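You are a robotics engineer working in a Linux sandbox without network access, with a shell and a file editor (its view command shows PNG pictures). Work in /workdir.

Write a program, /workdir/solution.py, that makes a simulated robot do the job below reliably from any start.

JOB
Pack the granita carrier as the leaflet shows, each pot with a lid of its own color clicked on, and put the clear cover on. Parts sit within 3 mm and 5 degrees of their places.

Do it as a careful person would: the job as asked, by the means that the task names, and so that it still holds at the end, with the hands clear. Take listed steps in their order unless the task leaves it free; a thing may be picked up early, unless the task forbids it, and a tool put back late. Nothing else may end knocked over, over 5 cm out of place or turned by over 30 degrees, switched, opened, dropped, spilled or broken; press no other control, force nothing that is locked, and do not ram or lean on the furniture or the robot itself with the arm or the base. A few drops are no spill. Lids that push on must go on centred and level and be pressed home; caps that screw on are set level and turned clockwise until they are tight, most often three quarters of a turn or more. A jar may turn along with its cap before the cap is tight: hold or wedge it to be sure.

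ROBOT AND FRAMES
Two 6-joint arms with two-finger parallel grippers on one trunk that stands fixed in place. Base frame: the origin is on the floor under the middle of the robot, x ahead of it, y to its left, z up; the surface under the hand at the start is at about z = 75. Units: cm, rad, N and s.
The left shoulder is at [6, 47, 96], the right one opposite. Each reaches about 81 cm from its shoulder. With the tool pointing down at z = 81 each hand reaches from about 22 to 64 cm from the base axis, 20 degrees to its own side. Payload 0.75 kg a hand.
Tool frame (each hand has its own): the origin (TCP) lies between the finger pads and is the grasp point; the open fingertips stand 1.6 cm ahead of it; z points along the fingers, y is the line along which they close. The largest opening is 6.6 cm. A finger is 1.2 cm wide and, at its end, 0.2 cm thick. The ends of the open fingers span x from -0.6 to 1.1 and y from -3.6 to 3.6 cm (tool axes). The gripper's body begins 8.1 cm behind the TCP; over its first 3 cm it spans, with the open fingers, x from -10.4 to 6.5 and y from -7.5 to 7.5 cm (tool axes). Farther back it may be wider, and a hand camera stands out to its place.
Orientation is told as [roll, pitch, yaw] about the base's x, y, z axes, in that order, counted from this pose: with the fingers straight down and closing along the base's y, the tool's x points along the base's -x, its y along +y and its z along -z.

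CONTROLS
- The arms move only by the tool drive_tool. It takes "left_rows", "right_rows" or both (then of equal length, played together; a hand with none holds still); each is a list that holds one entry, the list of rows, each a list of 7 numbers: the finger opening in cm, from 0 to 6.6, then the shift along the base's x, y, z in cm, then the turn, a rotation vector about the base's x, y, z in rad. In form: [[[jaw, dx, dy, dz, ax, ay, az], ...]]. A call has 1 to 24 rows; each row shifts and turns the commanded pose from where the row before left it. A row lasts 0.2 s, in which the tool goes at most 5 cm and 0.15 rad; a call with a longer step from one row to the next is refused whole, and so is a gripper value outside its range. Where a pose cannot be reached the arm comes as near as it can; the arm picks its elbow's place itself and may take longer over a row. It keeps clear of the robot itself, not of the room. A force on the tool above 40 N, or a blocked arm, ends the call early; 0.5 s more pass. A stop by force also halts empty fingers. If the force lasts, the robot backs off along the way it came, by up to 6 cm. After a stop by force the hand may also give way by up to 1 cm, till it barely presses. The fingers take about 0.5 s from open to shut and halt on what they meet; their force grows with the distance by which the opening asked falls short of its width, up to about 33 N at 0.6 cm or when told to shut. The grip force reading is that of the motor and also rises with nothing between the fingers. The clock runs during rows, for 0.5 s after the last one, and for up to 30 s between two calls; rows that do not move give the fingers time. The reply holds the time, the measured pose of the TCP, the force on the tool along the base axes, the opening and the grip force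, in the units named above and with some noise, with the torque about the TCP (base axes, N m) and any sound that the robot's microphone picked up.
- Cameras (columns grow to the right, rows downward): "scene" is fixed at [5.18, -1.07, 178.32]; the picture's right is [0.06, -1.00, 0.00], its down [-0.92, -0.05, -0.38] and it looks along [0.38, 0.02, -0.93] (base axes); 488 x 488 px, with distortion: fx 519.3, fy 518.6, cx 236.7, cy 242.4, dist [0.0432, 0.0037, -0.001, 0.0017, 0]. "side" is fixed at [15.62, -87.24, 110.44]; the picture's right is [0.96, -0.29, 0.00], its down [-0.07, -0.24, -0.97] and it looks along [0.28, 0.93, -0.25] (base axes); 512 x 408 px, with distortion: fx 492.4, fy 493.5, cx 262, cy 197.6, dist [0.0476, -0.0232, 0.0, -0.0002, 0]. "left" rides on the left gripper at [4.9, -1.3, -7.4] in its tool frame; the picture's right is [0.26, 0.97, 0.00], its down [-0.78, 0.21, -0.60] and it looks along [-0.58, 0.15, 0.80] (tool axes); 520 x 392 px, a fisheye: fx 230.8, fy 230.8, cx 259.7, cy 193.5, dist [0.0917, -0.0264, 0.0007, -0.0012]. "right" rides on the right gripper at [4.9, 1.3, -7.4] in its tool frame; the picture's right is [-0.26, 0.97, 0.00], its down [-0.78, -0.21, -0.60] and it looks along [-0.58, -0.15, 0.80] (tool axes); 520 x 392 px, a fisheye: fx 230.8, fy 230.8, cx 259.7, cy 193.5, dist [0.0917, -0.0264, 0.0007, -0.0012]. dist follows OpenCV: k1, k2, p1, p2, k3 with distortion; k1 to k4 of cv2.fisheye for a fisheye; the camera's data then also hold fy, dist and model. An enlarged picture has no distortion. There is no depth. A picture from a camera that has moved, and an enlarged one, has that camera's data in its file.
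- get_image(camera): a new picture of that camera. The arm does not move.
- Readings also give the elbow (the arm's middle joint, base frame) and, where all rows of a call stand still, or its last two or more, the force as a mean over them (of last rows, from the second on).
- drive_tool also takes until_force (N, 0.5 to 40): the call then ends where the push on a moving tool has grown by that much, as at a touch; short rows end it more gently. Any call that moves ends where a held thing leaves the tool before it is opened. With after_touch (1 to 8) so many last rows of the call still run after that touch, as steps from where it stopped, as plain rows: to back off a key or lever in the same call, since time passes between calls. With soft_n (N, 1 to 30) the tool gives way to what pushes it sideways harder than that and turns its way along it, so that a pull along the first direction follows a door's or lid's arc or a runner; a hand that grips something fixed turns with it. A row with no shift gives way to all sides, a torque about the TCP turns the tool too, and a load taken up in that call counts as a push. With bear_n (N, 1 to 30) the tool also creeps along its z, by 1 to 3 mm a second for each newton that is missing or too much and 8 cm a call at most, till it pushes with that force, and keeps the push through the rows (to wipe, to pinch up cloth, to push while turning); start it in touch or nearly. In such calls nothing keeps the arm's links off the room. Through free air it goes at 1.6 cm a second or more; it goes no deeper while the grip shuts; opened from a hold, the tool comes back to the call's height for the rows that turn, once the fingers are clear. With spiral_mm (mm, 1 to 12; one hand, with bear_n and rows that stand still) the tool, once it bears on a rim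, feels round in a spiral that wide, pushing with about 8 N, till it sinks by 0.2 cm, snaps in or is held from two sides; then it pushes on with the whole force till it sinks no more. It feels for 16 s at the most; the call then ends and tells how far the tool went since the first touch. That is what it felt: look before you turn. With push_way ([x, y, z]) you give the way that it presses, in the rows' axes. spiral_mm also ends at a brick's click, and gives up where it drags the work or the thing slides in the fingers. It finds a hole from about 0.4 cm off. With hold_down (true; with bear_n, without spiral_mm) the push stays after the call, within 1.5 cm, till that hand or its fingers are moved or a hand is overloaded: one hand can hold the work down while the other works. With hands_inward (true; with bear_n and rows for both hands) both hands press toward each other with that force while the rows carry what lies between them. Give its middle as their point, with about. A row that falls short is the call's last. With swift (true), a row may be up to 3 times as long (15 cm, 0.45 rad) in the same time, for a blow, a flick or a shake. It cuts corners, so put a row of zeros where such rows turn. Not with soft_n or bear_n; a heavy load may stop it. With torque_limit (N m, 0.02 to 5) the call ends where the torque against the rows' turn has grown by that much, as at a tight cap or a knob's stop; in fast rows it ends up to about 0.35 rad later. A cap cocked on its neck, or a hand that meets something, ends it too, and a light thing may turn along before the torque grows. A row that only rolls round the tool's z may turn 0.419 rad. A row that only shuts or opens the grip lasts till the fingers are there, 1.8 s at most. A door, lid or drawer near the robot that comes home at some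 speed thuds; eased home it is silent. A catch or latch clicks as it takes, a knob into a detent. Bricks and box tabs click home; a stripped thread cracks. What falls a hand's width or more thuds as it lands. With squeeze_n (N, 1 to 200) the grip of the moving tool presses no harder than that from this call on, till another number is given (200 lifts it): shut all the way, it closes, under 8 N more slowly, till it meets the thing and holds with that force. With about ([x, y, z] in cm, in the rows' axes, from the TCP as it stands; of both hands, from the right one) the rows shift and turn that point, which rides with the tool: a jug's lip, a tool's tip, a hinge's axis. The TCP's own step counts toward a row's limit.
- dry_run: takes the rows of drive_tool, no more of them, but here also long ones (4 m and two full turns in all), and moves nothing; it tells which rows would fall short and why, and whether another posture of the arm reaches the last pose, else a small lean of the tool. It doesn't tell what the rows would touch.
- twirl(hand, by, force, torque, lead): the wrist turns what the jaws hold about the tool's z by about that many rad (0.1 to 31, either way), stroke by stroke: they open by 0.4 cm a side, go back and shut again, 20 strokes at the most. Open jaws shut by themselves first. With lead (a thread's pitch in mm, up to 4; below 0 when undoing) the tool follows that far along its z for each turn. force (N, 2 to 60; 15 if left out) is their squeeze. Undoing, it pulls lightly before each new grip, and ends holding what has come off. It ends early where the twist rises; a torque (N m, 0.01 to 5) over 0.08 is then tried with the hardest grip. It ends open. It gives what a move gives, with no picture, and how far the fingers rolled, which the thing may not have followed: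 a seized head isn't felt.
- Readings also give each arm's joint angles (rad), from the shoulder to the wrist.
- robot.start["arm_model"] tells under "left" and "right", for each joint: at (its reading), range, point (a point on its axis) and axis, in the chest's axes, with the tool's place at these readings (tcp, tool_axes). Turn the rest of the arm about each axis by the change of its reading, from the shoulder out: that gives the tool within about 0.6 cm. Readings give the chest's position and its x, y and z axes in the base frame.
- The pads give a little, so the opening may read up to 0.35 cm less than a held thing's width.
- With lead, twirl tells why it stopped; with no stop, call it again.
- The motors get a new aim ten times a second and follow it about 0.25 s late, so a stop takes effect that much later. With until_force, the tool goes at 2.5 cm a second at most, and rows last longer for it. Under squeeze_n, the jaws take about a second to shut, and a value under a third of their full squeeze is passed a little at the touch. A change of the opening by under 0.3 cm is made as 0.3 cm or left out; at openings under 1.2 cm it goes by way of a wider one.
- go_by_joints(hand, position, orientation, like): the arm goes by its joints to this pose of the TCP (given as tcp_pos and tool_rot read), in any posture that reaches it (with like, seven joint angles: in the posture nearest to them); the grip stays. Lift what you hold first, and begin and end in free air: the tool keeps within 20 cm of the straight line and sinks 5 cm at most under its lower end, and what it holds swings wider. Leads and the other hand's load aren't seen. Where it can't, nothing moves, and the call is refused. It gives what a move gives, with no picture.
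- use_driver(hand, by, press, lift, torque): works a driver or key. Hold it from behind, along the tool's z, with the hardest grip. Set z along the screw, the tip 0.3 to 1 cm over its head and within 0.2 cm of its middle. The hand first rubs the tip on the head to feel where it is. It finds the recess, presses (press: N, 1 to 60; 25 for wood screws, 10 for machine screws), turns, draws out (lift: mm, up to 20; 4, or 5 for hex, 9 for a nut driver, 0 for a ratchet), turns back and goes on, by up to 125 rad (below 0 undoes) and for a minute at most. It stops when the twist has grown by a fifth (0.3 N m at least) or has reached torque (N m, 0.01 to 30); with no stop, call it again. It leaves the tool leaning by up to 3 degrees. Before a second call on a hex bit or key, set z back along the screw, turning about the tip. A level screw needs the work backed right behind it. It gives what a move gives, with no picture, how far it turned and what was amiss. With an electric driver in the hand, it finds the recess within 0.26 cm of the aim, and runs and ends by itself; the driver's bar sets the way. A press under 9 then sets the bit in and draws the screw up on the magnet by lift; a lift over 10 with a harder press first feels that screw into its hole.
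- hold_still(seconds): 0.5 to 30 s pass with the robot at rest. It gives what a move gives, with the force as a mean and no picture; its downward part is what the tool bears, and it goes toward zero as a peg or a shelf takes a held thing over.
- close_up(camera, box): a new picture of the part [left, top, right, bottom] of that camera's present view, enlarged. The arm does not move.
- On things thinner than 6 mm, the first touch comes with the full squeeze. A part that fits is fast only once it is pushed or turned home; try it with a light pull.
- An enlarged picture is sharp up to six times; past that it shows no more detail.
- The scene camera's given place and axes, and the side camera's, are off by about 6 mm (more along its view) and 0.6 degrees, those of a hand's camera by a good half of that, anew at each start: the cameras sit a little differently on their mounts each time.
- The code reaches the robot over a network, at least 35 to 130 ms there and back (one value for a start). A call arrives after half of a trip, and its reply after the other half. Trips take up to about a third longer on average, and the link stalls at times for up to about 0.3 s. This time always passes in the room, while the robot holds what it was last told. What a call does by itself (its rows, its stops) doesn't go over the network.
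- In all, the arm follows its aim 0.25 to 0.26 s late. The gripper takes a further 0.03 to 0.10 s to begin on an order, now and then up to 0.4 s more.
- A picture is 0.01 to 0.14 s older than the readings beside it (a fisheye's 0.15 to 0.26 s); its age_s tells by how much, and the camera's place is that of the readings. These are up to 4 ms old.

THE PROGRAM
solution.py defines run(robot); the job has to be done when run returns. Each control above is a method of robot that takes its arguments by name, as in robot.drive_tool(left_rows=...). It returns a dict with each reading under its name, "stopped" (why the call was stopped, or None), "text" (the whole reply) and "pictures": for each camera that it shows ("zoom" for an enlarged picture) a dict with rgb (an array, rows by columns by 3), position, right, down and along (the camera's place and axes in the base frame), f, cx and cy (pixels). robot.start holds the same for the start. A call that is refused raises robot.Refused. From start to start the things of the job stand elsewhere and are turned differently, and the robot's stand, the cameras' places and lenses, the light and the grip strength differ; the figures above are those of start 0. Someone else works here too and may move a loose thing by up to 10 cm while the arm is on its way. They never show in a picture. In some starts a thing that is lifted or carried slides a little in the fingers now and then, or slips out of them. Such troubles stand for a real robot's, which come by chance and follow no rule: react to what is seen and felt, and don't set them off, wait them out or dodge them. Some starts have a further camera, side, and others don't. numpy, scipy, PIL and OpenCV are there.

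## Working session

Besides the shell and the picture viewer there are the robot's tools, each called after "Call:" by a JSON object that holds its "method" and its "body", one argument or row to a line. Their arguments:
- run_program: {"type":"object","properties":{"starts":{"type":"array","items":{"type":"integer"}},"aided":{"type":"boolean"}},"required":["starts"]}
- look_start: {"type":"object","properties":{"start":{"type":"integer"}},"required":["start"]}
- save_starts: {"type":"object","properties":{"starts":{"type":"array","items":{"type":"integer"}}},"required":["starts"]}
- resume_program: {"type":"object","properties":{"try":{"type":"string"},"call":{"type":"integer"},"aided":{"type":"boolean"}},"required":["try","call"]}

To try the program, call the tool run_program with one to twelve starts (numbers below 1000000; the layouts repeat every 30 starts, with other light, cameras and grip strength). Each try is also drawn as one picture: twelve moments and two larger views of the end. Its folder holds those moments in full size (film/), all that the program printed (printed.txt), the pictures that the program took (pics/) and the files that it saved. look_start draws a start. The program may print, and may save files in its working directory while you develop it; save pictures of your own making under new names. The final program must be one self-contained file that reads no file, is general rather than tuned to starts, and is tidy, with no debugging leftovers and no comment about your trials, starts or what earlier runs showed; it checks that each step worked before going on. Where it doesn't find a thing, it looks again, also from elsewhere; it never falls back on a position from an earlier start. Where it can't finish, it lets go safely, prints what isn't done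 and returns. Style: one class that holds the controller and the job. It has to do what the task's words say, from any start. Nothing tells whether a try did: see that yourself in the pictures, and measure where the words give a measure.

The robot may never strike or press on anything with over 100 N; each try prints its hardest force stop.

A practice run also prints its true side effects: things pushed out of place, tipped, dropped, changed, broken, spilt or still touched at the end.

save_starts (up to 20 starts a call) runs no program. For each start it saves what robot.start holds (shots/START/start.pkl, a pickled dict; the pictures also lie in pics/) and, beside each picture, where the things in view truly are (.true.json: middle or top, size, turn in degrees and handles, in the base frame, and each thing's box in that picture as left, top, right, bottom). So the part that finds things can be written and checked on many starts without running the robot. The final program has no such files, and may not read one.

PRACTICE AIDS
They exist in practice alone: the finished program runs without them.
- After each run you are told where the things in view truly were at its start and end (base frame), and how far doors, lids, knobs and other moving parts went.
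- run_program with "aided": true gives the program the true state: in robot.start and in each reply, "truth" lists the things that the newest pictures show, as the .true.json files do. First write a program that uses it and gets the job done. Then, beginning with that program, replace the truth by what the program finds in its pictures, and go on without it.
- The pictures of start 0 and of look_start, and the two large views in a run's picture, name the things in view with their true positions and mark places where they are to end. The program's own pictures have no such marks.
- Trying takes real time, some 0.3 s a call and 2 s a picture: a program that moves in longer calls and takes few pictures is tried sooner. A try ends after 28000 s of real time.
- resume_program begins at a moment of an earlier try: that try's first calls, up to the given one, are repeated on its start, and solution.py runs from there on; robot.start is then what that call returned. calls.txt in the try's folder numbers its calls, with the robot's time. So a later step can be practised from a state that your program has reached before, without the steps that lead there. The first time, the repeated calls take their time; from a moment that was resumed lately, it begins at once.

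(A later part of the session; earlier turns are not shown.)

```bash
cd /workdir && sed -n 1,420p solution.py
```

```text
import functools
import itertools
from types import SimpleNamespace as Record

import cv2
import numpy as np
from scipy.ndimage import gaussian_filter1d
from scipy.optimize import least_squares
from scipy.spatial import ConvexHull
from scipy.spatial.transform import Rotation

# ----------------------------------------------------------------------------
# Rigid motions (cm, rad); a pose is a 4 x 4 matrix
# ----------------------------------------------------------------------------

DEG = np.pi / 180
TABLE = 75.0


def pose(shift=(0, 0, 0), turn=(0, 0, 0)):
    T = np.eye(4)
    T[:3, :3] = cv2.Rodrigues(np.array(turn, float))[0]
    T[:3, 3] = shift
    return T


def planar(x, y, z, yaw=0.0):
    return pose((x, y, z), (0, 0, yaw))


def inverse(T):
    return np.linalg.inv(T)


def apply(T, points):
    return np.asarray(points, float) @ T[:3, :3].T + T[:3, 3]


def turn_of(T):
    return Rotation.from_matrix(T[:3, :3]).as_rotvec()


def twist(T):
    return np.r_[T[:3, 3], turn_of(T)]


def gap(A, B):
    """Shift and turn, in the outer frame, that lead from pose A to pose B."""
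    return np.r_[B[:3, 3] - A[:3, 3], turn_of(B @ inverse(A))]


def nudged(T, step):
    """Pose T after a shift and a turn about its own origin, given in the outer frame."""
    out = pose(turn=step[3:]) @ T
    out[:3, 3] = T[:3, 3] + step[:3]
    return out


def raised(T, height):
    return pose((0, 0, height)) @ T


def yaw_of(T):
    return np.arctan2(T[1, 0], T[0, 0])


def tilt_of(T):
    return np.arccos(np.clip(T[2, 2], -1, 1))


def wrapped(angle, period=2 * np.pi):
    return (angle + period / 2) % period - period / 2


def norm(v):
    return np.linalg.norm(v, axis=-1)


def spread(shift, turn):
    """Six standard deviations from a shift (cm) and a turn (degrees), each one or three values."""
    return np.r_[np.broadcast_to(shift, 3), np.broadcast_to(turn, 3) * DEG]


def frame(T, parent=None, **more):
    return Record(T=T, parent=parent, **more)


def chain(node):
    return [] if node is None else [node] + chain(node.parent)


def among(node, nodes):
    return any(node is other for other in nodes)


def world(node):
    return node.T if node.parent is None else world(node.parent) @ node.T


# ----------------------------------------------------------------------------
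# Shapes: every thing is a list of coloured convex solids
# ----------------------------------------------------------------------------

PAINT = dict(table=(185, 185, 185), white=(225, 225, 222), grey=(150, 155, 165), black=(50, 50, 52),
             blue=(52, 78, 122), teal=(62, 165, 175), wood=(170, 130, 86),
             red=(185, 52, 57), green=(97, 160, 68), yellow=(215, 170, 42))
PAINTS = list(PAINT)
FIRST_HUE = PAINTS.index("blue")
FLAVOURS = ("red", "green", "yellow")
LOG_PAINT, LOG_SHADE, LOG_GLINT = (np.log(light * np.array(list(PAINT.values())) + 12 + sheen)
                                   for light, sheen in ((1, 0), (0.25, 0), (1, 125)))


def solid(paint, corners, pitch=0.35):
    """A convex solid with its face planes and with points spaced along its edges."""
    hull = ConvexHull(np.array(corners, float))
    points, tangents, faces = [], [], []
    for face, (triangle, others) in enumerate(zip(hull.simplices, hull.neighbors)):
        for k, other in enumerate(others):
            normals = hull.equations[[face, other], :3]
            if other > face and normals[0] @ normals[1] < 0.99995:
                a, b = hull.points[np.delete(triangle, k)]
                count = max(1, round(norm(b - a) / pitch))
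                points += list(a + np.outer((np.arange(count) + 0.5) / count, b - a))
                tangents += [(b - a) / norm(b - a)] * count
                faces += [normals] * count
    vertices = hull.points[hull.vertices]
    low, high = vertices.min(0), vertices.max(0)
    distinct = np.unique(hull.equations.round(4) + 0.0, axis=0, return_index=True)[1]
    return Record(paint=PAINTS.index(paint), planes=hull.equations[distinct], vertices=vertices,
                  low=low, high=high, middle=(low + high) / 2, radius=norm(vertices - (low + high) / 2).max(),
                  points=np.array(points), tangents=np.array(tangents), faces=np.array(faces))


def block(paint, xs, ys, zs, bevel=(0, 0, 0)):
    """A box whose upper edges across x and y and whose upright edges may be bevelled."""
    (x0, x1), (y0, y1), (z0, z1), (bx, by, bz) = sorted(xs), sorted(ys), zs, bevel
    corners = []
    for z, dx, dy in ((z0, 0, 0), (z1 - max(bx, by), 0, 0), (z1, bx, by)):
        for (x, sx), (y, sy) in itertools.product(((x0 + dx, 1), (x1 - dx, -1)), ((y0 + dy, 1), (y1 - dy, -1))):
            corners += [(x + sx * bz * a, y + sy * bz * b, z) for a, b in ((0, 1), (0.3, 0.3), (1, 0))]
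    return solid(paint, np.unique(np.round(corners, 4), axis=0))


def turned(paint, *rings):
    """A round solid from (radius, height) rings."""
    angles = np.arange(32) * np.pi / 16
    return solid(paint, [(1.003 * r * np.cos(a), 1.003 * r * np.sin(a), z) for r, z in rings for a in angles], 0.45)


def rounded(paint, xs, ys, zs, radius):
    """A box with all edges rounded."""
    ways = np.array([w for w in itertools.product((0, 1), repeat=3) if any(w)], float)
    ways *= 1.03 / norm(ways)[:, None] * np.where(ways.sum(1) == 1, 1 / 1.03, 1)[:, None]
    middle, half = np.mean([xs, ys, zs], 1), np.ptp([xs, ys, zs], axis=1) / 2
    return solid(paint, [middle + np.multiply(signs, half - radius + radius * way)
                         for signs in itertools.product((-1, 1), repeat=3) for way in ways])


def bounds(solids):
    return np.min([part.low for part in solids], 0), np.max([part.high for part in solids], 0)


def pierces(middle, radius, rays):
    return np.flatnonzero(middle @ middle - np.maximum(rays @ middle, 0) ** 2 < radius ** 2)


def cast(things, origin, rays):
    """Depth, paint and owner of what each ray from the origin meets first."""
    depth = np.full(len(rays), np.inf)
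    paint = np.zeros(len(rays), int)
    owner = np.full(len(rays), -1)
    for index, thing in enumerate(things):
        back = inverse(world(thing))
        start, ways = apply(back, origin), rays @ back[:3, :3].T
        low, high = bounds(thing.shape)
        close = pierces((low + high) / 2 - start, norm(high - low) / 2, ways)
        for part in thing.shape if len(close) else ():
            near = close[pierces(part.middle - start, part.radius, ways[close])]
            if not len(near):
                continue
            rate = part.planes[:, :3] @ ways[near].T
            rate[rate == 0] = 1e-12
            cross = -(part.planes[:, :3] @ start + part.planes[:, 3])[:, None] / rate
            enter = np.where(rate < 0, cross, -np.inf).max(0)
            hit = (enter > 0) & (enter < np.where(rate > 0, cross, np.inf).min(0)) & (enter < depth[near])
            depth[near[hit]], paint[near[hit]], owner[near[hit]] = enter[hit], part.paint, index
    return depth, paint, owner


def clearance(poses, points, things, cap=2.0):
    """For each pose of a cloud of points: how far it keeps from the things, up to cap."""
    poses = np.reshape(poses, (-1, 4, 4))
    cloud = (points @ poses[:, :3, :3].transpose(0, 2, 1) + poses[:, None, :3, 3]).reshape(-1, 3)
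    room = np.full(len(cloud), cap)
    for thing in things:
        T, (low, high) = world(thing), bounds(thing.hull)
        corners = apply(T, list(itertools.product(*zip(low, high))))
        near = np.flatnonzero(cloud[:, 2] < corners[:, 2].max() + cap)
        near = near[((cloud[near] > corners.min(0) - cap) & (cloud[near] < corners.max(0) + cap)).all(1)]
        local = apply(inverse(T), cloud[near])
        for part in thing.hull if len(near) else ():
            beyond = norm(np.maximum(np.maximum(part.low - local, local - part.high), 0))
            inner = beyond < cap
            depth = (local[inner] @ part.planes[:, :3].T + part.planes[:, 3]).max(1, initial=-np.inf)
            depth = np.where(beyond[inner] > 0, np.maximum(depth, beyond[inner]), depth)
            room[near[inner]] = np.minimum(room[near[inner]], depth)
    return room.reshape(len(poses), -1).min(1)


def skin(solids, pitch):
    """Points about a pitch apart on the edges and faces of solids."""
    points = []
    for part in solids:
        for a, b, c in part.vertices[ConvexHull(part.vertices).simplices]:
            count = int(max(norm(a - b), norm(b - c), norm(c - a)) / pitch * 2) + 1
            points += [(i * a + j * b + (count - i - j) * c) / count
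                       for i in range(count + 1) for j in range(count + 1 - i)]
    points = np.vstack([part.vertices for part in solids] + [part.points for part in solids] + [points])
    kept = np.unique(np.floor(points / pitch), axis=0, return_index=True)[1]
    return points[kept]


# ----------------------------------------------------------------------------
# The things of the job. Each has its origin in the middle of its foot, x along its length.
# The carrier's y points to its spoon pocket.
# ----------------------------------------------------------------------------

FLOOR, RIM, LEDGE, LID_SEAT = 1.0, 4.2, 3.2, 4.85
CELLS = [(x, y) for y in (1.9, -4.1) for x in (-6.0, 0.0, 6.0)]
RACK_SLOTS = (("long divider", 0, 0), ("short divider", -6.6, -4.78), ("short divider", 6.6, -4.78))
RAILS = (-2.39, 1.8)
POT_LYING = pose((-2.7, 0, 2.11), (0, 87.5 * DEG, 0))
LEAFLET_LEAN = pose(turn=(60 * DEG, 0, 0))
PANEL, PANEL_SCALE = np.array([10.2, 5.4]), 0.41
SIGNS = (-1, 1)
NOWHERE = pose((0, 0, -500))
SHIFTING, STAYING = spread([0.3, 0.3, 0], [0, 0, 1]), spread([0.02, 0.02, 0], [0, 0, 0.05])
STOCK = [("carrier",), ("rack",), ("leaflet",), ("freezer pack",), ("freezer pack",), ("cover",), ("spoon packet",),
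         *[(name, colour) for name in ("pot", "lid") for colour in 2 * FLAVOURS]]


def carrier_shape():
    parts = [block("blue", (-11.2, 11.2), (-6.9, 6.9), (0, FLOOR)),
             block("white", (-11.2, 11.2), (4.7, 5.1), (FLOOR, 4.0), (0, 0.05, 0))]
    for s in SIGNS:
        for x, y, heights in ((12.2, 7.85, (0, RIM)), (12.7, 8.4, (2.7, LEDGE))):
            end = ((11.2, y), (x - 0.6, y), (x - 0.18, y - 0.18), (x, y - 0.6))
            parts.append(solid("blue", [(s * a, t * b, z) for t in SIGNS for z in heights for a, b in end]))
            parts.append(block("blue", (-11.2, 11.2), (s * 6.9, s * y), heights))
        parts.append(block("white", (s * 8.8, s * 9.2), (-6.9, 4.7), (FLOOR, 4.0), (0.05, 0, 0)))
        corner = ((11.2, FLOOR), (11.2, 4.0), (6.18, FLOOR), (6.18, 3.8), (6.38, 4.0))
        parts.append(solid("white", [(s * x, y, z) for y in (5.1, 6.9) for x, z in corner]))
        for t in SIGNS:
            rib = t * np.array([0.26, 0.6])
            parts.append(block("white", (s * 8.8, s * 8.3), rib - 1.1, (FLOOR, 3.8), (0, 0.1, 0)))
            parts += [block("white", rib + 3 * s, ys, (FLOOR, 3.8), (0.1, 0, 0)) for ys in ((4.2, 4.7), (-6.9, -6.4))]
    return parts


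def rack_shape():
    parts = [block("wood", (-13.35, 13.35), (-6.14, 1.39), (0, 1.2), (0, 0, 0.6))]
    for name, x, y in RACK_SLOTS:
        reach = 9.25 if name == "long divider" else 6.25
        parts += [block("wood", (x - reach, x + reach), (y + s * 0.28, y + s * 0.65), (1.2, 1.75)) for s in SIGNS]
    return parts


def divider_shape(spans, whole, notched):
    return ([block("grey", (spans[0][0], spans[-1][1]), (-0.2, 0.2), whole)]
            + [block("grey", span, (-0.2, 0.2), notched) for span in spans])


def pot_shape(colour):
    """A pot with its white band. Its glossy foot mirrors the table and shows no clear outline."""
    levels = ((colour, 0, 2.97), ("white", 2.97, 3.76), (colour, 3.76, 5.4))
    parts = [turned(paint, *[(2.11 + 0.24 * z / 5.4, z) for z in heights]) for paint, *heights in levels]
    foot, clear = parts[0], parts[0].points[:, 2] > 2.5
    foot.points, foot.tangents, foot.faces = foot.points[clear], foot.tangents[clear], foot.faces[clear]
    return parts


def handle_shape():
    return ([rounded("blue", (-4.48, 4.48), (-0.68, 0.68), (7.2, 8.6), 0.3)]
            + [rounded("blue", (s * 3.2, s * 4.42), (-0.61, 0.61), (5.8, 7.7), 0.18) for s in SIGNS])


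def on_leaflet(x, y, lift=0.0):
    """The point of the leaflet at which its picture from above shows a place in the carrier."""
    return apply(LEAFLET_LEAN, (*(PANEL + PANEL_SCALE * np.array([x, y])), lift))


def leaflet_shape():
    board = solid("white", apply(LEAFLET_LEAN, list(itertools.product((-21.2, 21.2), (0, 30), (-0.3, 0)))), 1.0)
    return [board, solid("blue", [on_leaflet(*corner) for corner in itertools.product((-12.7, 12.7), (-8.4, 8.4), (0, 0.01))])]


@functools.cache
def kind(name, colour=None):
    """Shape, collision hull and grip data of a kind of thing.

    period: the turn after which it looks the same (0 if round); width: what the fingers close on;
    tips: height down to which the fingers reach; spots: where along its length they may take it;
    squeeze: N; play: how it can lie in its seat.
    """
    def made(shape, hull=None, period=np.pi, **grip):
        hull = hull or [solid("table", np.vstack([part.vertices for part in shape]))]
        return dict(name=name, colour=colour, shape=shape, hull=hull, period=period,
                    height=bounds(hull)[1][2], points=skin(hull, 1.0), **grip)

    slot, pocket = spread([0.04, 0.04, 0.4], [0.5, 2, 0.2]), spread([0.1, 0.06, 0.4], [1, 2, 0.4])
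    if name == "carrier":
        return made(carrier_shape(), carrier_shape(), 2 * np.pi, paint="blue")
    if name == "rack":
        return made(rack_shape(), rack_shape(), 2 * np.pi, paint="wood")
    if name == "leaflet":
        return made(leaflet_shape(), leaflet_shape()[:1], 2 * np.pi, paint="blue")
    if name == "long divider":
        shape = divider_shape(((-8.75, -3.28), (-2.72, 2.72), (3.28, 8.75)), (0, 1.6), (1.6, 3.2))
        return made(shape, paint="grey", width=0.4, tips=1.5, spots=(0, 1.5, 4.7, 6.2), squeeze=33, play=slot)
    if name == "short divider":
        shape = divider_shape(((-5.75, -0.27), (0.27, 5.75)), (1.6, 3.2), (0, 1.6))
        return made(shape, paint="grey", width=0.4, tips=1.7, spots=(-2.6, 1.8, 2.6, 3.4), squeeze=33, play=slot)
    if name == "freezer pack":
        shape = [rounded("teal", (-5.58, 5.58), (-0.89, 0.89), (0, 6.2), 0.28)]
        hull = [block("teal", (-5.6, 5.6), (-0.9, 0.9), (0, 6.2))]
        return made(shape, hull, paint="teal", width=1.8, tips=4.1, spots=(0, 1.5, 3), squeeze=33, play=pocket)
    if name == "spoon packet":
        shape = [block("wood", (-6, 6), (-0.8, 0.8), (0, 5.6))]
        return made(shape, paint="wood", width=1.6, tips=3.9, spots=(0, 1.5, 3, 4.5), squeeze=20, play=pocket)
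    if name == "pot":
        play = spread([0.3, 0.3, 0.05], [0.3, 0.3, 0])
        return made(pot_shape(colour), period=0, paint=colour, width=4.6, tips=3.8, spots=(0,), squeeze=25, play=play)
    if name == "lid":
        shape, play = [turned(colour, (2.67, 0), (2.67, 1.25), (2.1, 1.7))], spread([0.03, 0.03, 0.05], [0.5, 0.5, 0])
        return made(shape, period=0, paint=colour, width=5.35, tips=0.3, spots=(0,), squeeze=33, play=play)
    hull = [block("table", (-12.65, 12.65), (-8.3, 8.3), (0, 5.8)), block("blue", (-4.5, 4.5), (-0.7, 0.7), (5.8, 8.6))]
    play = spread([0.15, 0.15, 0.4], [1, 1, 1])
    return made(handle_shape(), hull, paint="blue", width=1.4, tips=7.1, spots=(0, 1, 2), squeeze=33, play=play)


def make_thing(name, colour=None, T=NOWHERE, parent=None):
    return frame(T, parent, lost=parent is None, relays=0, tries=0, setbacks=[], original=None, **kind(name, colour))


def make_seat(T, parent=None, depth=0.0, cost=0.0, home=None, **more):
    """A place for a thing, so deep below the rim that guides it. home is the seat in the carrier that it leads to."""
    return frame(T, parent, depth=depth, cost=cost, home=home, **more)


def openings(thing):
    """How far the fingers open to let go of a thing, and to take it."""
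    return [round(min(thing.width + give, 6.6), 1) for give in (0.6, 2.0)]


def mark(thing):
    """The corners, in the base frame, of what is coloured in a thing."""
    low, high = bounds([part for part in thing.shape if PAINTS[part.paint] == thing.paint])
    return apply(world(thing), list(itertools.product(*zip(low, high))))


def lose(thing):
    thing.T, thing.parent, thing.lost = NOWHERE, None, True


def cell_of(pot):
    return min(CELLS, key=lambda cell: norm(pot.T[:2, 3] - cell))


def is_lying(thing):
    return thing.name == "pot" and tilt_of(world(thing)) > 60 * DEG


def grip_depth(thing):
    """How far below a thing's top the fingers reach."""
    return 2.9 if is_lying(thing) else thing.height - thing.tips


def sliding(thing, shift, turn):
    """The spread, in its own axes, of a thing that may have slid and turned on the table."""
    upward = abs(world(thing)[2, :3]) > 0.7
    return spread(shift * ~upward, turn * upward * [1, 1, thing.period > 0])


def is_slab(thing):
    return thing.name.endswith(("divider", "pack", "packet"))


def is_held(thing):
    return hasattr(thing.parent, "hand")


def label(thing):
    return f"{thing.colour} {thing.name}" if thing.colour else thing.name


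# ----------------------------------------------------------------------------
# The gripper, in the tool's frame, and the arm
# ----------------------------------------------------------------------------

PAD = np.array([0.35, 0, 1.3])
HAND_LENGTH, UPPER_ARM, FOREARM = 19.98, np.array([5.955, 0, 30.0]), 30.0
JOINT_AXES = (2, 1, 1, 2, 1, 2)
JOINT_LOW = np.array([-3.05, -1.81, 0.2, -3.05, -1.83, -3.05])
JOINT_HIGH = np.array([3.05, 1.22, 3.1, 3.05, 2.2, 3.05])


@functools.cache
def finger_tip(s):
    section = ((1.6, (-0.15, 0.86), (0, 0.1)), (-4.6, (-2.35, 2.1), (0.6, 2.85)))
    return [solid("black", [(x, s * y, z) for z, xs, ys in section for x in xs for y in ys], 0.12)]


@functools.cache
def finger_root(s):
    bulge = [(1.7 + 1.3 * np.cos(a), s * y, -4.9 + 1.6 * np.sin(a))
             for a in np.arange(8) * np.pi / 4 for y in (0.45, 3.1)]
    return [solid("black", bulge), block("black", (-2.7, 1.9), (s * 0.4, s * 3.2), (-8.1, -4.5))]
```

Call:
{"method": "run_program", "body": {
  "starts": [144,145,146,147,148,149,150,151,153,154,155,156]
}}

```text
start 144: the program ran to its end; ended at 1430 s after 950 calls; force stops 0; side effects: none; picture: runs/052_start144/film.png
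truly, at the start (base frame, cm): carrier base middle [51.8, -5.1, 77.1], turned -97.0 degrees; long divider middle [33.6, -5.1, 77.8], turned -93.0 degrees; short divider middle [29.1, 1.7, 77.8], turned -93.0 degrees; freezer pack middle [42.0, -21.8, 78.1], turned 3.0 degrees; short divider middle [28.5, -11.5, 77.8], turned -93.0 degrees; freezer pack middle [58.4, -22.4, 78.1], turned 179.0 degrees; spoon packet middle [30.6, -32.5, 77.8], turned -66.0 degrees; granita pot middle [50.0, 30.0, 77.7], turned -86.0 degrees; granita pot middle [59.2, 17.7, 77.7], turned -149.0 degrees; granita pot middle [76.1, 34.2, 77.7], turned 151.0 degrees; granita pot middle [51.5, 16.5, 77.7], turned -83.0 degrees; granita pot middle [54.2, 38.5, 77.7], turned 66.0 degrees; granita pot middle [61.5, 30.0, 77.7], turned 11.0 degrees; carrier cover middle [51.5, -35.9, 79.3], turned -5.0 degrees; pot lid middle [41.2, 33.1, 75.8], turned -2.0 degrees; pot lid middle [31.1, 15.9, 75.8], turned -113.0 degrees
truly, at the end (base frame, cm): carrier base middle [51.6, -4.9, 77.1], turned -97.0 degrees; long divider middle [50.6, -4.8, 77.6], turned -97.0 degrees; short divider middle [50.2, -7.8, 77.6], turned 173.0 degrees; freezer pack middle [49.4, -14.9, 79.1], turned -7.0 degrees; short divider middle [50.9, -1.9, 77.6], turned -7.0 degrees; freezer pack middle [51.9, 5.3, 79.1], turned 173.0 degrees; spoon packet middle [57.6, -5.7, 78.8], turned 83.0 degrees; granita pot middle [54.2, 0.8, 78.7], turned -92.0 degrees; granita pot middle [53.5, -5.3, 78.7], turned 174.0 degrees; granita pot middle [48.3, 1.6, 78.7], turned -153.0 degrees; granita pot middle [52.8, -11.1, 78.7], turned -47.0 degrees; granita pot middle [47.6, -4.5, 78.7], turned -21.0 degrees; granita pot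 middle [46.9, -10.4, 78.7], turned -65.0 degrees; carrier cover middle [51.7, -4.9, 82.5], turned 83.0 degrees; pot lid middle [47.6, -4.5, 81.7], turned -89.0 degrees; pot lid middle [53.5, -5.3, 81.7], turned -140.0 degrees

start 145: the program ran to its end; ended at 1763 s after 1134 calls; force stops 0; side effects: none; picture: runs/052_start145/film.png
truly, at the start (base frame, cm): carrier base middle [54.6, -7.8, 77.1], turned -84.0 degrees; long divider middle [35.8, -7.5, 77.8], turned -76.0 degrees; short divider middle [29.6, -2.2, 77.8], turned -76.0 degrees; freezer pack middle [38.5, -26.6, 78.1], turned -6.0 degrees; short divider middle [32.7, -15.0, 77.8], turned -76.0 degrees; freezer pack middle [60.0, -26.1, 78.1], turned 19.0 degrees; spoon packet middle [32.1, -38.5, 77.8], turned 84.0 degrees; granita pot middle [47.3, 19.8, 77.7], turned -87.0 degrees; granita pot middle [61.0, 13.1, 77.7], turned -102.0 degrees; granita pot middle [58.3, 32.0, 77.7], turned -118.0 degrees; granita pot middle [52.8, 12.5, 77.7], turned 134.0 degrees; granita pot middle [70.7, 19.3, 77.7], turned 41.0 degrees; granita pot middle [61.2, 21.5, 77.7], turned -167.0 degrees; carrier cover middle [50.5, -41.2, 79.3], turned -13.0 degrees; pot lid middle [40.5, 28.5, 75.8], turned -90.0 degrees; pot lid middle [32.6, 12.7, 75.8], turned 64.0 degrees
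truly, at the end (base frame, cm): carrier base middle [54.7, -7.8, 77.1], turned -84.0 degrees; long divider middle [53.6, -7.9, 77.6], turned -85.0 degrees; short divider middle [53.9, -11.0, 77.6], turned -174.0 degrees; freezer pack middle [52.7, 2.2, 79.1], turned 6.0 degrees; short divider middle [53.3, -4.9, 77.6], turned -175.0 degrees; freezer pack middle [54.6, -18.0, 79.1], turned 5.0 degrees; spoon packet middle [60.7, -7.3, 78.8], turned 96.0 degrees; granita pot middle [50.5, -8.3, 78.7], turned -10.0 degrees; granita pot middle [56.5, -7.5, 78.7], turned 109.0 degrees; granita pot middle [57.1, -13.7, 78.7], turned -134.0 degrees; granita pot middle [49.8, -2.2, 78.7], turned 130.0 degrees; granita pot middle [55.9, -1.7, 78.7], turned -61.0 degrees; granita pot middle [51.1, -14.2, 78.7], turned 19.0 degrees; carrier cover middle [54.6, -7.8, 82.5], turned 95.0 degrees; pot lid middle [55.9, -1.7, 81.7], turned -32.0 degrees; pot lid middle [51.1, -14.2, 81.7], turned -41.0 degrees

start 146: the program ran to its end; ended at 1464 s after 954 calls; force stops 0; side effects: none; picture: runs/052_start146/film.png
truly, at the start (base frame, cm): carrier base middle [52.9, -4.5, 77.1], turned -90.0 degrees; long divider middle [38.1, -1.7, 77.8], turned -83.0 degrees; short divider middle [32.5, 4.2, 77.8], turned -83.0 degrees; freezer pack middle [36.4, -19.7, 78.1], turned -5.0 degrees; short divider middle [34.1, -8.8, 77.8], turned -83.0 degrees; freezer pack middle [49.8, -22.8, 78.1], turned 12.0 degrees; spoon packet middle [30.8, -39.9, 77.8], turned 131.0 degrees; granita pot middle [49.9, 26.6, 77.7], turned 176.0 degrees; granita pot middle [73.4, 29.0, 77.7], turned 74.0 degrees; granita pot middle [58.4, 32.4, 77.7], turned -151.0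 degrees; granita pot middle [58.4, 13.2, 77.7], turned -120.0 degrees; granita pot middle [49.1, 38.3, 77.7], turned -114.0 degrees; granita pot middle [49.0, 15.4, 77.7], turned 146.0 degrees; carrier cover middle [49.5, -35.0, 79.3], turned 0.0 degrees; pot lid middle [40.6, 33.2, 75.8], turned -70.0 degrees; pot lid middle [30.6, 22.9, 75.8], turned 118.0 degrees
truly, at the end (base frame, cm): carrier base middle [52.9, -4.5, 77.1], turned -90.0 degrees; long divider middle [51.9, -4.5, 77.6], turned -90.0 degrees; short divider middle [51.8, -7.4, 77.6], turned -180.0 degrees; freezer pack middle [52.0, -14.7, 79.1], turned -1.0 degrees; short divider middle [51.8, -1.4, 77.6], turned 180.0 degrees; freezer pack middle [51.9, 5.7, 79.1], turned 180.0 degrees; spoon packet middle [59.0, -4.6, 78.8], turned -90.0 degrees; granita pot middle [49.0, -4.5, 78.7], turned 105.0 degrees; granita pot middle [54.8, -4.5, 78.7], turned 84.0 degrees; granita pot middle [54.9, -10.5, 78.7], turned -112.0 degrees; granita pot middle [48.9, 1.5, 78.7], turned 180.0 degrees; granita pot middle [54.9, 1.5, 78.7], turned 115.0 degrees; granita pot middle [48.9, -10.4, 78.7], turned 85.0 degrees; carrier cover middle [53.1, -4.4, 82.5], turned -90.0 degrees; pot lid middle [54.9, 1.5, 81.7], turned 149.0 degrees; pot lid middle [48.9, -10.4, 81.7], turned -2.0 degrees

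start 147: the program ran to its end; ended at 1410 s after 905 calls; force stops 0; side effects: none; picture: runs/052_start147/film.png
truly, at the start (base frame, cm): carrier base middle [49.5, -2.7, 77.1], turned -89.0 degrees; long divider middle [35.7, -2.9, 77.8], turned -90.0 degrees; short divider middle [30.9, 3.7, 77.8], turned -90.0 degrees; freezer pack middle [31.6, -22.9, 78.1], turned -39.0 degrees; short divider middle [30.8, -9.5, 77.8], turned -90.0 degrees; freezer pack middle [44.7, -19.1, 78.1], turned 173.0 degrees; spoon packet middle [31.0, -38.1, 77.8], turned -78.0 degrees; granita pot middle [48.3, 24.7, 77.7], turned 133.0 degrees; granita pot middle [69.0, 33.1, 77.7], turned -128.0 degrees; granita pot middle [59.4, 40.5, 77.7], turned 125.0 degrees; granita pot middle [58.9, 24.1, 77.7], turned -121.0 degrees; granita pot middle [51.1, 35.4, 77.7], turned 76.0 degrees; granita pot middle [56.4, 15.1, 77.7], turned 70.0 degrees; carrier cover middle [52.3, -35.3, 79.3], turned -2.0 degrees; pot lid middle [39.6, 34.8, 75.8], turned -141.0 degrees; pot lid middle [31.2, 17.2, 75.8], turned -86.0 degrees
truly, at the end (base frame, cm): carrier base middle [49.5, -2.7, 77.1], turned -89.0 degrees; long divider middle [48.4, -2.7, 77.6], turned -89.0 degrees; short divider middle [48.5, -5.6, 77.6], turned -179.0 degrees; freezer pack middle [48.4, 7.5, 79.1], turned 0.0 degrees; short divider middle [48.3, 0.3, 77.6], turned 0.0 degrees; freezer pack middle [48.7, -12.8, 79.1], turned -179.0 degrees; spoon packet middle [55.5, -2.6, 78.8], turned -89.0 degrees; granita pot middle [45.5, -2.8, 78.7], turned 165.0 degrees; granita pot middle [51.4, -2.6, 78.7], turned -126.0 degrees; granita pot middle [45.4, 3.3, 78.7], turned 76.0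 degrees; granita pot middle [51.6, -8.6, 78.7], turned -91.0 degrees; granita pot middle [51.4, 3.3, 78.7], turned -23.0 degrees; granita pot middle [45.6, -8.7, 78.7], turned 91.0 degrees; carrier cover middle [49.7, -2.5, 82.5], turned 91.0 degrees; pot lid middle [51.4, 3.3, 81.7], turned -110.0 degrees; pot lid middle [45.6, -8.7, 81.7], turned -176.0 degrees

start 148: the program ran to its end; ended at 1697 s after 1058 calls; force stops 0; side effects: none; picture: runs/052_start148/film.png
truly, at the start (base frame, cm): carrier base middle [53.1, -3.1, 77.1], turned -96.0 degrees; long divider middle [36.8, -3.1, 77.8], turned -95.0 degrees; short divider middle [32.6, 3.9, 77.8], turned -95.0 degrees; freezer pack middle [42.8, -20.9, 78.1], turned -16.0 degrees; short divider middle [31.4, -9.2, 77.8], turned -95.0 degrees; freezer pack middle [55.9, -22.1, 78.1], turned -14.0 degrees; spoon packet middle [29.4, -32.1, 77.8], turned -105.0 degrees; granita pot middle [78.1, 31.9, 77.7], turned -134.0 degrees; granita pot middle [56.6, 19.0, 77.7], turned -89.0 degrees; granita pot middle [54.8, 38.4, 77.7], turned -160.0 degrees; granita pot middle [48.5, 15.2, 77.7], turned -76.0 degrees; granita pot middle [52.6, 28.5, 77.7], turned 52.0 degrees; granita pot middle [64.4, 25.5, 77.7], turned -91.0 degrees; carrier cover middle [48.7, -34.9, 79.3], turned -1.0 degrees; pot lid middle [46.9, 38.8, 75.8], turned -4.0 degrees; pot lid middle [32.4, 16.8, 75.8], turned -112.0 degrees
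truly, at the end (base frame, cm): carrier base middle [53.1, -3.1, 77.1], turned -96.0 degrees; long divider middle [52.0, -2.9, 77.6], turned -96.0 degrees; short divider middle [51.7, -6.0, 77.6], turned 174.0 degrees; freezer pack middle [53.2, 7.1, 79.1], turned 174.0 degrees; short divider middle [52.4, 0.0, 77.6], turned -6.0 degrees; freezer pack middle [51.0, -13.1, 79.1], turned -6.0 degrees; spoon packet middle [59.1, -3.8, 78.8], turned 84.0 degrees; granita pot middle [48.9, -2.6, 78.7], turned -159.0 degrees; granita pot middle [48.3, -8.5, 78.7], turned -155.0 degrees; granita pot middle [49.7, 3.3, 78.7], turned 106.0 degrees; granita pot middle [54.4, -9.3, 78.7], turned -81.0 degrees; granita pot middle [55.8, 2.8, 78.7], turned 80.0 degrees; granita pot middle [55.0, -3.2, 78.7], turned -147.0 degrees; carrier cover middle [53.2, -3.1, 82.5], turned 84.0 degrees; pot lid middle [48.9, -2.6, 81.7], turned -94.0 degrees; pot lid middle [55.0, -3.2, 81.7], turned 162.0 degrees

start 149: the program ran to its end; ended at 2118 s after 1307 calls; force stops 0; side effects: none; picture: runs/052_start149/film.png
truly, at the start (base frame, cm): carrier base middle [59.6, -7.5, 77.1], turned -95.0 degrees; long divider middle [41.5, -7.9, 77.8], turned -78.0 degrees; short divider middle [35.4, -2.4, 77.8], turned -78.0 degrees; freezer pack middle [45.1, -27.1, 78.1], turned -19.0 degrees; short divider middle [38.2, -15.3, 77.8], turned -78.0 degrees; freezer pack middle [61.1, -27.3, 78.1], turned 5.0 degrees; spoon packet middle [39.3, -41.5, 77.8], turned -107.0 degrees; granita pot middle [54.8, 21.7, 77.7], turned -43.0 degrees; granita pot middle [60.5, 11.9, 77.7], turned -105.0 degrees; granita pot middle [72.8, 20.9, 77.7], turned 63.0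 degrees; granita pot middle [53.0, 10.3, 77.7], turned -94.0 degrees; granita pot middle [57.6, 31.0, 77.7], turned -11.0 degrees; granita pot middle [66.8, 29.8, 77.7], turned -79.0 degrees; carrier cover middle [64.7, -41.8, 79.3], turned 4.0 degrees; pot lid middle [45.3, 35.3, 75.8], turned -136.0 degrees; pot lid middle [38.3, 12.5, 75.8], turned -92.0 degrees
truly, at the end (base frame, cm): carrier base middle [59.6, -7.5, 77.1], turned -95.0 degrees; long divider middle [58.5, -7.4, 77.6], turned -95.0 degrees; short divider middle [58.3, -10.3, 77.6], turned 175.0 degrees; freezer pack middle [59.4, 2.7, 79.1], turned 175.0 degrees; short divider middle [58.8, -4.3, 77.6], turned -5.0 degrees; freezer pack middle [57.8, -17.5, 79.1], turned -5.0 degrees; spoon packet middle [65.6, -8.0, 78.8], turned 85.0 degrees; granita pot middle [62.0, -1.7, 78.7], turned -51.0 degrees; granita pot middle [55.1, -13.0, 78.7], turned -100.0 degrees; granita pot middle [56.1, -1.1, 78.7], turned 118.0 degrees; granita pot middle [60.9, -13.6, 78.7], turned -160.0 degrees; granita pot middle [55.5, -7.1, 78.7], turned -47.0 degrees; granita pot middle [61.3, -7.6, 78.7], turned -74.0 degrees; carrier cover middle [59.7, -7.4, 82.5], turned 85.0 degrees; pot lid middle [55.5, -7.1, 81.7], turned 137.0 degrees; pot lid middle [61.3, -7.6, 81.7], turned -128.0 degrees

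start 150: the program ran to its end; ended at 1545 s after 1028 calls; force stops 0; side effects: none; picture: runs/052_start150/film.png
truly, at the start (base frame, cm): carrier base middle [52.5, -5.1, 77.1], turned -99.0 degrees; long divider middle [38.1, -2.7, 77.8], turned -92.0 degrees; short divider middle [33.5, 4.1, 77.8], turned -92.0 degrees; freezer pack middle [40.1, -21.9, 78.1], turned -3.0 degrees; short divider middle [33.1, -9.1, 77.8], turned -92.0 degrees; freezer pack middle [55.3, -22.1, 78.1], turned -1.0 degrees; spoon packet middle [28.3, -17.0, 77.8], turned -97.0 degrees; granita pot middle [49.7, 24.2, 77.7], turned -93.0 degrees; granita pot middle [62.3, 16.7, 77.7], turned 164.0 degrees; granita pot middle [53.9, 38.8, 77.7], turned -65.0 degrees; granita pot middle [52.1, 17.1, 77.7], turned -83.0 degrees; granita pot middle [56.8, 26.6, 77.7], turned 162.0 degrees; granita pot middle [70.5, 21.2, 77.7], turned 48.0 degrees; carrier cover middle [44.7, -34.5, 79.3], turned -2.0 degrees; pot lid middle [42.4, 39.1, 75.8], turned -5.0 degrees; pot lid middle [30.5, 17.9, 75.8], turned -89.0 degrees
truly, at the end (base frame, cm): carrier base middle [52.5, -5.1, 77.1], turned -99.0 degrees; long divider middle [51.4, -5.0, 77.6], turned -100.0 degrees; short divider middle [50.9, -7.9, 77.6], turned 171.0 degrees; freezer pack middle [53.1, 5.1, 79.1], turned 171.0 degrees; short divider middle [52.0, -2.0, 77.6], turned -10.0 degrees; freezer pack middle [49.7, -15.0, 79.1], turned -9.0 degrees; spoon packet middle [58.5, -6.1, 78.8], turned 80.0 degrees; granita pot middle [48.5, -4.3, 78.7], turned 165.0 degrees; granita pot middle [54.3, -5.5, 78.7], turned 116.0 degrees; granita pot middle [49.5, 1.5, 78.7], turned -105.0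 degrees; granita pot middle [53.4, -11.3, 78.7], turned -124.0 degrees; granita pot middle [55.3, 0.5, 78.7], turned -20.0 degrees; granita pot middle [47.5, -10.3, 78.7], turned -21.0 degrees; carrier cover middle [52.6, -5.0, 82.5], turned -99.0 degrees; pot lid middle [55.3, 0.5, 81.7], turned -95.0 degrees; pot lid middle [54.3, -5.5, 81.7], turned -109.0 degrees

start 151: the program ran to its end; ended at 1344 s after 925 calls; force stops 0; side effects: none; picture: runs/052_start151/film.png
truly, at the start (base frame, cm): carrier base middle [49.5, -2.2, 77.1], turned -90.0 degrees; long divider middle [34.4, -10.0, 77.8], turned -84.0 degrees; short divider middle [29.0, -3.9, 77.8], turned -84.0 degrees; freezer pack middle [56.3, -19.8, 78.1], turned 165.0 degrees; short divider middle [30.3, -17.0, 77.8], turned -84.0 degrees; freezer pack middle [63.1, -9.3, 78.1], turned -86.0 degrees; spoon packet middle [30.2, -38.6, 77.8], turned 129.0 degrees; granita pot middle [49.3, 25.6, 77.7], turned 178.0 degrees; granita pot middle [59.8, 15.6, 77.7], turned 109.0 degrees; granita pot middle [62.5, 40.3, 77.7], turned -11.0 degrees; granita pot middle [48.6, 17.4, 77.7], turned -29.0 degrees; granita pot middle [71.9, 25.5, 77.7], turned 115.0 degrees; granita pot middle [56.8, 24.9, 77.7], turned -112.0 degrees; carrier cover middle [49.6, -35.3, 79.3], turned 2.0 degrees; pot lid middle [38.9, 36.0, 75.8], turned -60.0 degrees; pot lid middle [32.1, 12.1, 75.8], turned -91.0 degrees
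truly, at the end (base frame, cm): carrier base middle [49.5, -2.2, 77.1], turned -90.0 degrees; long divider middle [48.4, -2.2, 77.6], turned -90.0 degrees; short divider middle [48.5, -5.2, 77.6], turned 180.0 degrees; freezer pack middle [48.3, -12.4, 79.1], turned 180.0 degrees; short divider middle [48.5, 0.7, 77.6], turned 0.0 degrees; freezer pack middle [48.6, 7.9, 79.1], turned 0.0 degrees; spoon packet middle [55.5, -2.1, 78.8], turned -90.0 degrees; granita pot middle [45.5, -2.1, 78.7], turned -153.0 degrees; granita pot middle [45.5, -8.2, 78.7], turned 119.0 degrees; granita pot middle [51.4, -8.2, 78.7], turned 9.0 degrees; granita pot middle [45.5, 3.8, 78.7], turned -51.0 degrees; granita pot middle [51.6, 3.9, 78.7], turned 55.0 degrees; granita pot middle [51.5, -2.1, 78.7], turned -173.0 degrees; carrier cover middle [49.6, -2.1, 82.5], turned 90.0 degrees; pot lid middle [51.6, 3.9, 81.7], turned -40.0 degrees; pot lid middle [45.5, -8.2, 81.7], turned -11.0 degrees

start 153: the program ran to its end; ended at 1018 s after 639 calls; force stops 0; side effects: none; picture: runs/052_start153/film.png
truly, at the start (base frame, cm): carrier base middle [54.4, 1.9, 77.1], turned -93.0 degrees; long divider middle [35.9, 1.1, 77.8], turned -101.0 degrees; short divider middle [32.4, 8.5, 77.8], turned -101.0 degrees; freezer pack middle [42.7, -16.5, 78.1], turned 15.0 degrees; short divider middle [29.9, -4.5, 77.8], turned -101.0 degrees; freezer pack middle [57.2, -14.9, 78.1], turned -10.0 degrees; spoon packet middle [29.5, -33.7, 77.8], turned 105.0 degrees; granita pot middle [47.7, 29.9, 77.7], turned -105.0 degrees; granita pot middle [60.6, 19.6, 77.7], turned -109.0 degrees; granita pot middle [74.7, 28.6, 77.7], turned 130.0 degrees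; granita pot middle [52.9, 21.1, 77.7], turned -105.0 degrees; granita pot middle [55.7, 40.8, 77.7], turned -54.0 degrees; granita pot middle [56.3, 31.7, 77.7], turned 102.0 degrees; carrier cover middle [50.2, -29.5, 79.3], turned 1.0 degrees; pot lid middle [47.9, 39.7, 75.8], turned -86.0 degrees; pot lid middle [29.9, 20.9, 75.8], turned 101.0 degrees
truly, at the end (base frame, cm): carrier base middle [49.7, 2.9, 77.1], turned -84.0 degrees; long divider middle [48.6, 2.8, 77.6], turned -84.0 degrees; short divider middle [49.0, -0.2, 77.6], turned 6.0 degrees; freezer pack middle [47.7, 12.9, 79.1], turned -174.0 degrees; short divider middle [48.3, 5.8, 77.6], turned 6.0 degrees; freezer pack middle [49.8, -7.4, 79.1], turned 6.0 degrees; spoon packet middle [55.7, 3.5, 78.8], turned -84.0 degrees; granita pot middle [45.7, 2.5, 78.7], turned -68.0 degrees; granita pot middle [51.9, 3.1, 78.7], turned -82.0 degrees; granita pot middle [80.6, 28.7, 77.7], turned 130.0 degrees; granita pot middle [52.5, -2.7, 78.7], turned -57.0 degrees; granita pot middle [51.4, 8.9, 78.7], turned -69.0 degrees; granita pot middle [46.6, -3.5, 78.7], turned 120.0 degrees; carrier cover middle [50.2, -29.5, 79.3], turned 1.0 degrees; pot lid middle [47.9, 39.7, 75.8], turned -86.0 degrees; pot lid middle [29.9, 20.9, 75.8], turned 101.0 degrees
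Gave up: no hand can bring the green pot to its place. Not packed: green pot, green lid, red lid, red lid, yellow lid, yellow lid, green lid, cover.

start 154: the program ran to its end; ended at 2291 s after 1464 calls; force stops 0; side effects: none; picture: runs/052_start154/film.png
truly, at the start (base frame, cm): carrier base middle [59.7, -7.9, 77.1], turned -95.0 degrees; long divider middle [41.9, -8.0, 77.8], turned -90.0 degrees; short divider middle [37.1, -1.4, 77.8], turned -90.0 degrees; freezer pack middle [50.5, -28.0, 78.1], turned 14.0 degrees; short divider middle [37.1, -14.6, 77.8], turned -90.0 degrees; freezer pack middle [32.2, -22.9, 78.1], turned -101.0 degrees; spoon packet middle [33.7, -44.3, 77.8], turned -83.0 degrees; granita pot middle [55.7, 20.8, 77.7], turned -123.0 degrees; granita pot middle [65.9, 10.8, 77.7], turned 11.0 degrees; granita pot middle [71.4, 34.9, 77.7], turned 95.0 degrees; granita pot middle [53.4, 10.3, 77.7], turned -63.0 degrees; granita pot middle [54.3, 28.0, 77.7], turned -89.0 degrees; granita pot middle [64.5, 25.3, 77.7], turned 63.0 degrees; carrier cover middle [51.8, -43.2, 79.3], turned -2.0 degrees; pot lid middle [73.3, 24.3, 75.8], turned 178.0 degrees; pot lid middle [35.3, 11.3, 75.8], turned -105.0 degrees
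truly, at the end (base frame, cm): carrier base middle [59.7, -7.9, 77.1], turned -95.0 degrees; long divider middle [58.6, -7.8, 77.6], turned -95.0 degrees; short divider middle [58.4, -10.8, 77.6], turned 175.0 degrees; freezer pack middle [57.8, -17.9, 79.1], turned -5.0 degrees; short divider middle [58.9, -4.8, 77.6], turned -5.0 degrees; freezer pack middle [59.6, 2.3, 79.1], turned -4.0 degrees; spoon packet middle [65.7, -8.3, 78.8], turned 85.0 degrees; granita pot middle [55.6, -7.5, 78.7], turned -77.0 degrees; granita pot middle [55.2, -13.5, 78.7], turned 24.0 degrees; granita pot middle [56.2, -1.5, 78.7], turned 152.0 degrees; granita pot middle [61.3, -14.0, 78.7], turned 32.0 degrees; granita pot middle [62.1, -2.0, 78.7], turned -52.0 degrees; granita pot middle [61.6, -8.0, 78.7], turned 45.0 degrees; carrier cover middle [59.8, -7.8, 82.5], turned 85.0 degrees; pot lid middle [55.6, -7.5, 81.7], turned -99.0 degrees; pot lid middle [61.6, -8.0, 81.7], turned -143.0 degrees

start 155: the program ran to its end; ended at 1678 s after 1079 calls; force stops 0; side effects: none; picture: runs/052_start155/film.png
truly, at the start (base frame, cm): carrier base middle [51.3, -13.9, 77.1], turned -79.0 degrees; long divider middle [36.9, -13.0, 77.8], turned -90.0 degrees; short divider middle [32.1, -6.4, 77.8], turned -90.0 degrees; freezer pack middle [40.1, -31.5, 78.1], turned 172.0 degrees; short divider middle [32.1, -19.6, 77.8], turned -90.0 degrees; freezer pack middle [54.7, -30.8, 78.1], turned -5.0 degrees; spoon packet middle [33.5, -42.5, 77.8], turned 92.0 degrees; granita pot middle [60.7, 30.4, 77.7], turned -150.0 degrees; granita pot middle [59.3, 12.1, 77.7], turned 84.0 degrees; granita pot middle [74.6, 20.4, 77.7], turned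 -102.0 degrees; granita pot middle [49.7, 9.8, 77.7], turned -168.0 degrees; granita pot middle [50.1, 28.3, 77.7], turned -87.0 degrees; granita pot middle [61.3, 22.6, 77.7], turned -68.0 degrees; carrier cover middle [49.5, -43.9, 79.3], turned -1.0 degrees; pot lid middle [49.0, 18.3, 75.8], turned 6.0 degrees; pot lid middle [29.7, 6.0, 75.8], turned 142.0 degrees
truly, at the end (base frame, cm): carrier base middle [51.3, -13.8, 77.1], turned -79.0 degrees; long divider middle [50.3, -14.0, 77.6], turned -79.0 degrees; short divider middle [50.8, -17.0, 77.6], turned -169.0 degrees; freezer pack middle [48.5, -3.9, 79.1], turned -169.0 degrees; short divider middle [49.7, -11.1, 77.6], turned 11.0 degrees; freezer pack middle [52.2, -24.0, 79.1], turned 11.0 degrees; spoon packet middle [57.3, -12.7, 78.8], turned -79.0 degrees; granita pot middle [52.0, -7.7, 78.7], turned -168.0 degrees; granita pot middle [48.4, -20.5, 78.7], turned 14.0 degrees; granita pot middle [46.0, -8.7, 78.7], turned -51.0 degrees; granita pot middle [54.3, -19.4, 78.7], turned 114.0 degrees; granita pot middle [47.3, -14.6, 78.7], turned 154.0 degrees; granita pot middle [53.2, -13.5, 78.7], turned -135.0 degrees; carrier cover middle [51.4, -13.8, 82.5], turned 101.0 degrees; pot lid middle [52.0, -7.7, 81.7], turned -13.0 degrees; pot lid middle [48.4, -20.5, 81.7], turned 33.0 degrees

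start 156: the program ran to its end; ended at 1662 s after 1042 calls; force stops 0; side effects: none; picture: runs/052_start156/film.png
truly, at the start (base frame, cm): carrier base middle [54.7, -14.0, 77.1], turned -87.0 degrees; long divider middle [33.6, -8.2, 77.8], turned -88.0 degrees; short divider middle [28.6, -1.8, 77.8], turned -88.0 degrees; freezer pack middle [37.3, -29.0, 78.1], turned -1.0 degrees; short divider middle [29.0, -15.0, 77.8], turned -88.0 degrees; freezer pack middle [56.1, -31.0, 78.1], turned -14.0 degrees; spoon packet middle [31.1, -46.8, 77.8], turned 115.0 degrees; granita pot middle [67.3, 13.1, 77.7], turned -149.0 degrees; granita pot middle [58.5, 7.4, 77.7], turned -121.0 degrees; granita pot middle [64.7, 27.0, 77.7], turned -116.0 degrees; granita pot middle [49.6, 4.3, 77.7], turned 139.0 degrees; granita pot middle [53.0, 27.8, 77.7], turned 26.0 degrees; granita pot middle [58.2, 14.9, 77.7], turned -94.0 degrees; carrier cover middle [49.5, -44.0, 79.3], turned 3.0 degrees; pot lid middle [48.3, 12.8, 75.8], turned -116.0 degrees; pot lid middle [38.4, 25.9, 75.8], turned -81.0 degrees
truly, at the end (base frame, cm): carrier base middle [54.7, -14.0, 77.1], turned -87.0 degrees; long divider middle [53.6, -14.0, 77.6], turned -87.0 degrees; short divider middle [53.8, -17.0, 77.6], turned -177.0 degrees; freezer pack middle [53.2, -3.9, 79.1], turned -177.0 degrees; short divider middle [53.5, -11.0, 77.6], turned -177.0 degrees; freezer pack middle [54.2, -24.2, 79.1], turned 3.0 degrees; spoon packet middle [60.8, -13.8, 78.8], turned -87.0 degrees; granita pot middle [56.2, -8.0, 78.7], turned -167.0 degrees; granita pot middle [56.5, -14.0, 78.7], turned -128.0 degrees; granita pot middle [50.4, -8.3, 78.7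], turned -163.0 degrees; granita pot middle [56.8, -20.0, 78.7], turned 88.0 degrees; granita pot middle [50.7, -14.2, 78.7], turned -103.0 degrees; granita pot middle [51.0, -20.2, 78.7], turned 163.0 degrees; carrier cover middle [54.8, -14.0, 82.5], turned 93.0 degrees; pot lid middle [56.2, -8.0, 81.7], turned -94.0 degrees; pot lid middle [56.5, -14.0, 81.7], turned -169.0 degrees
```

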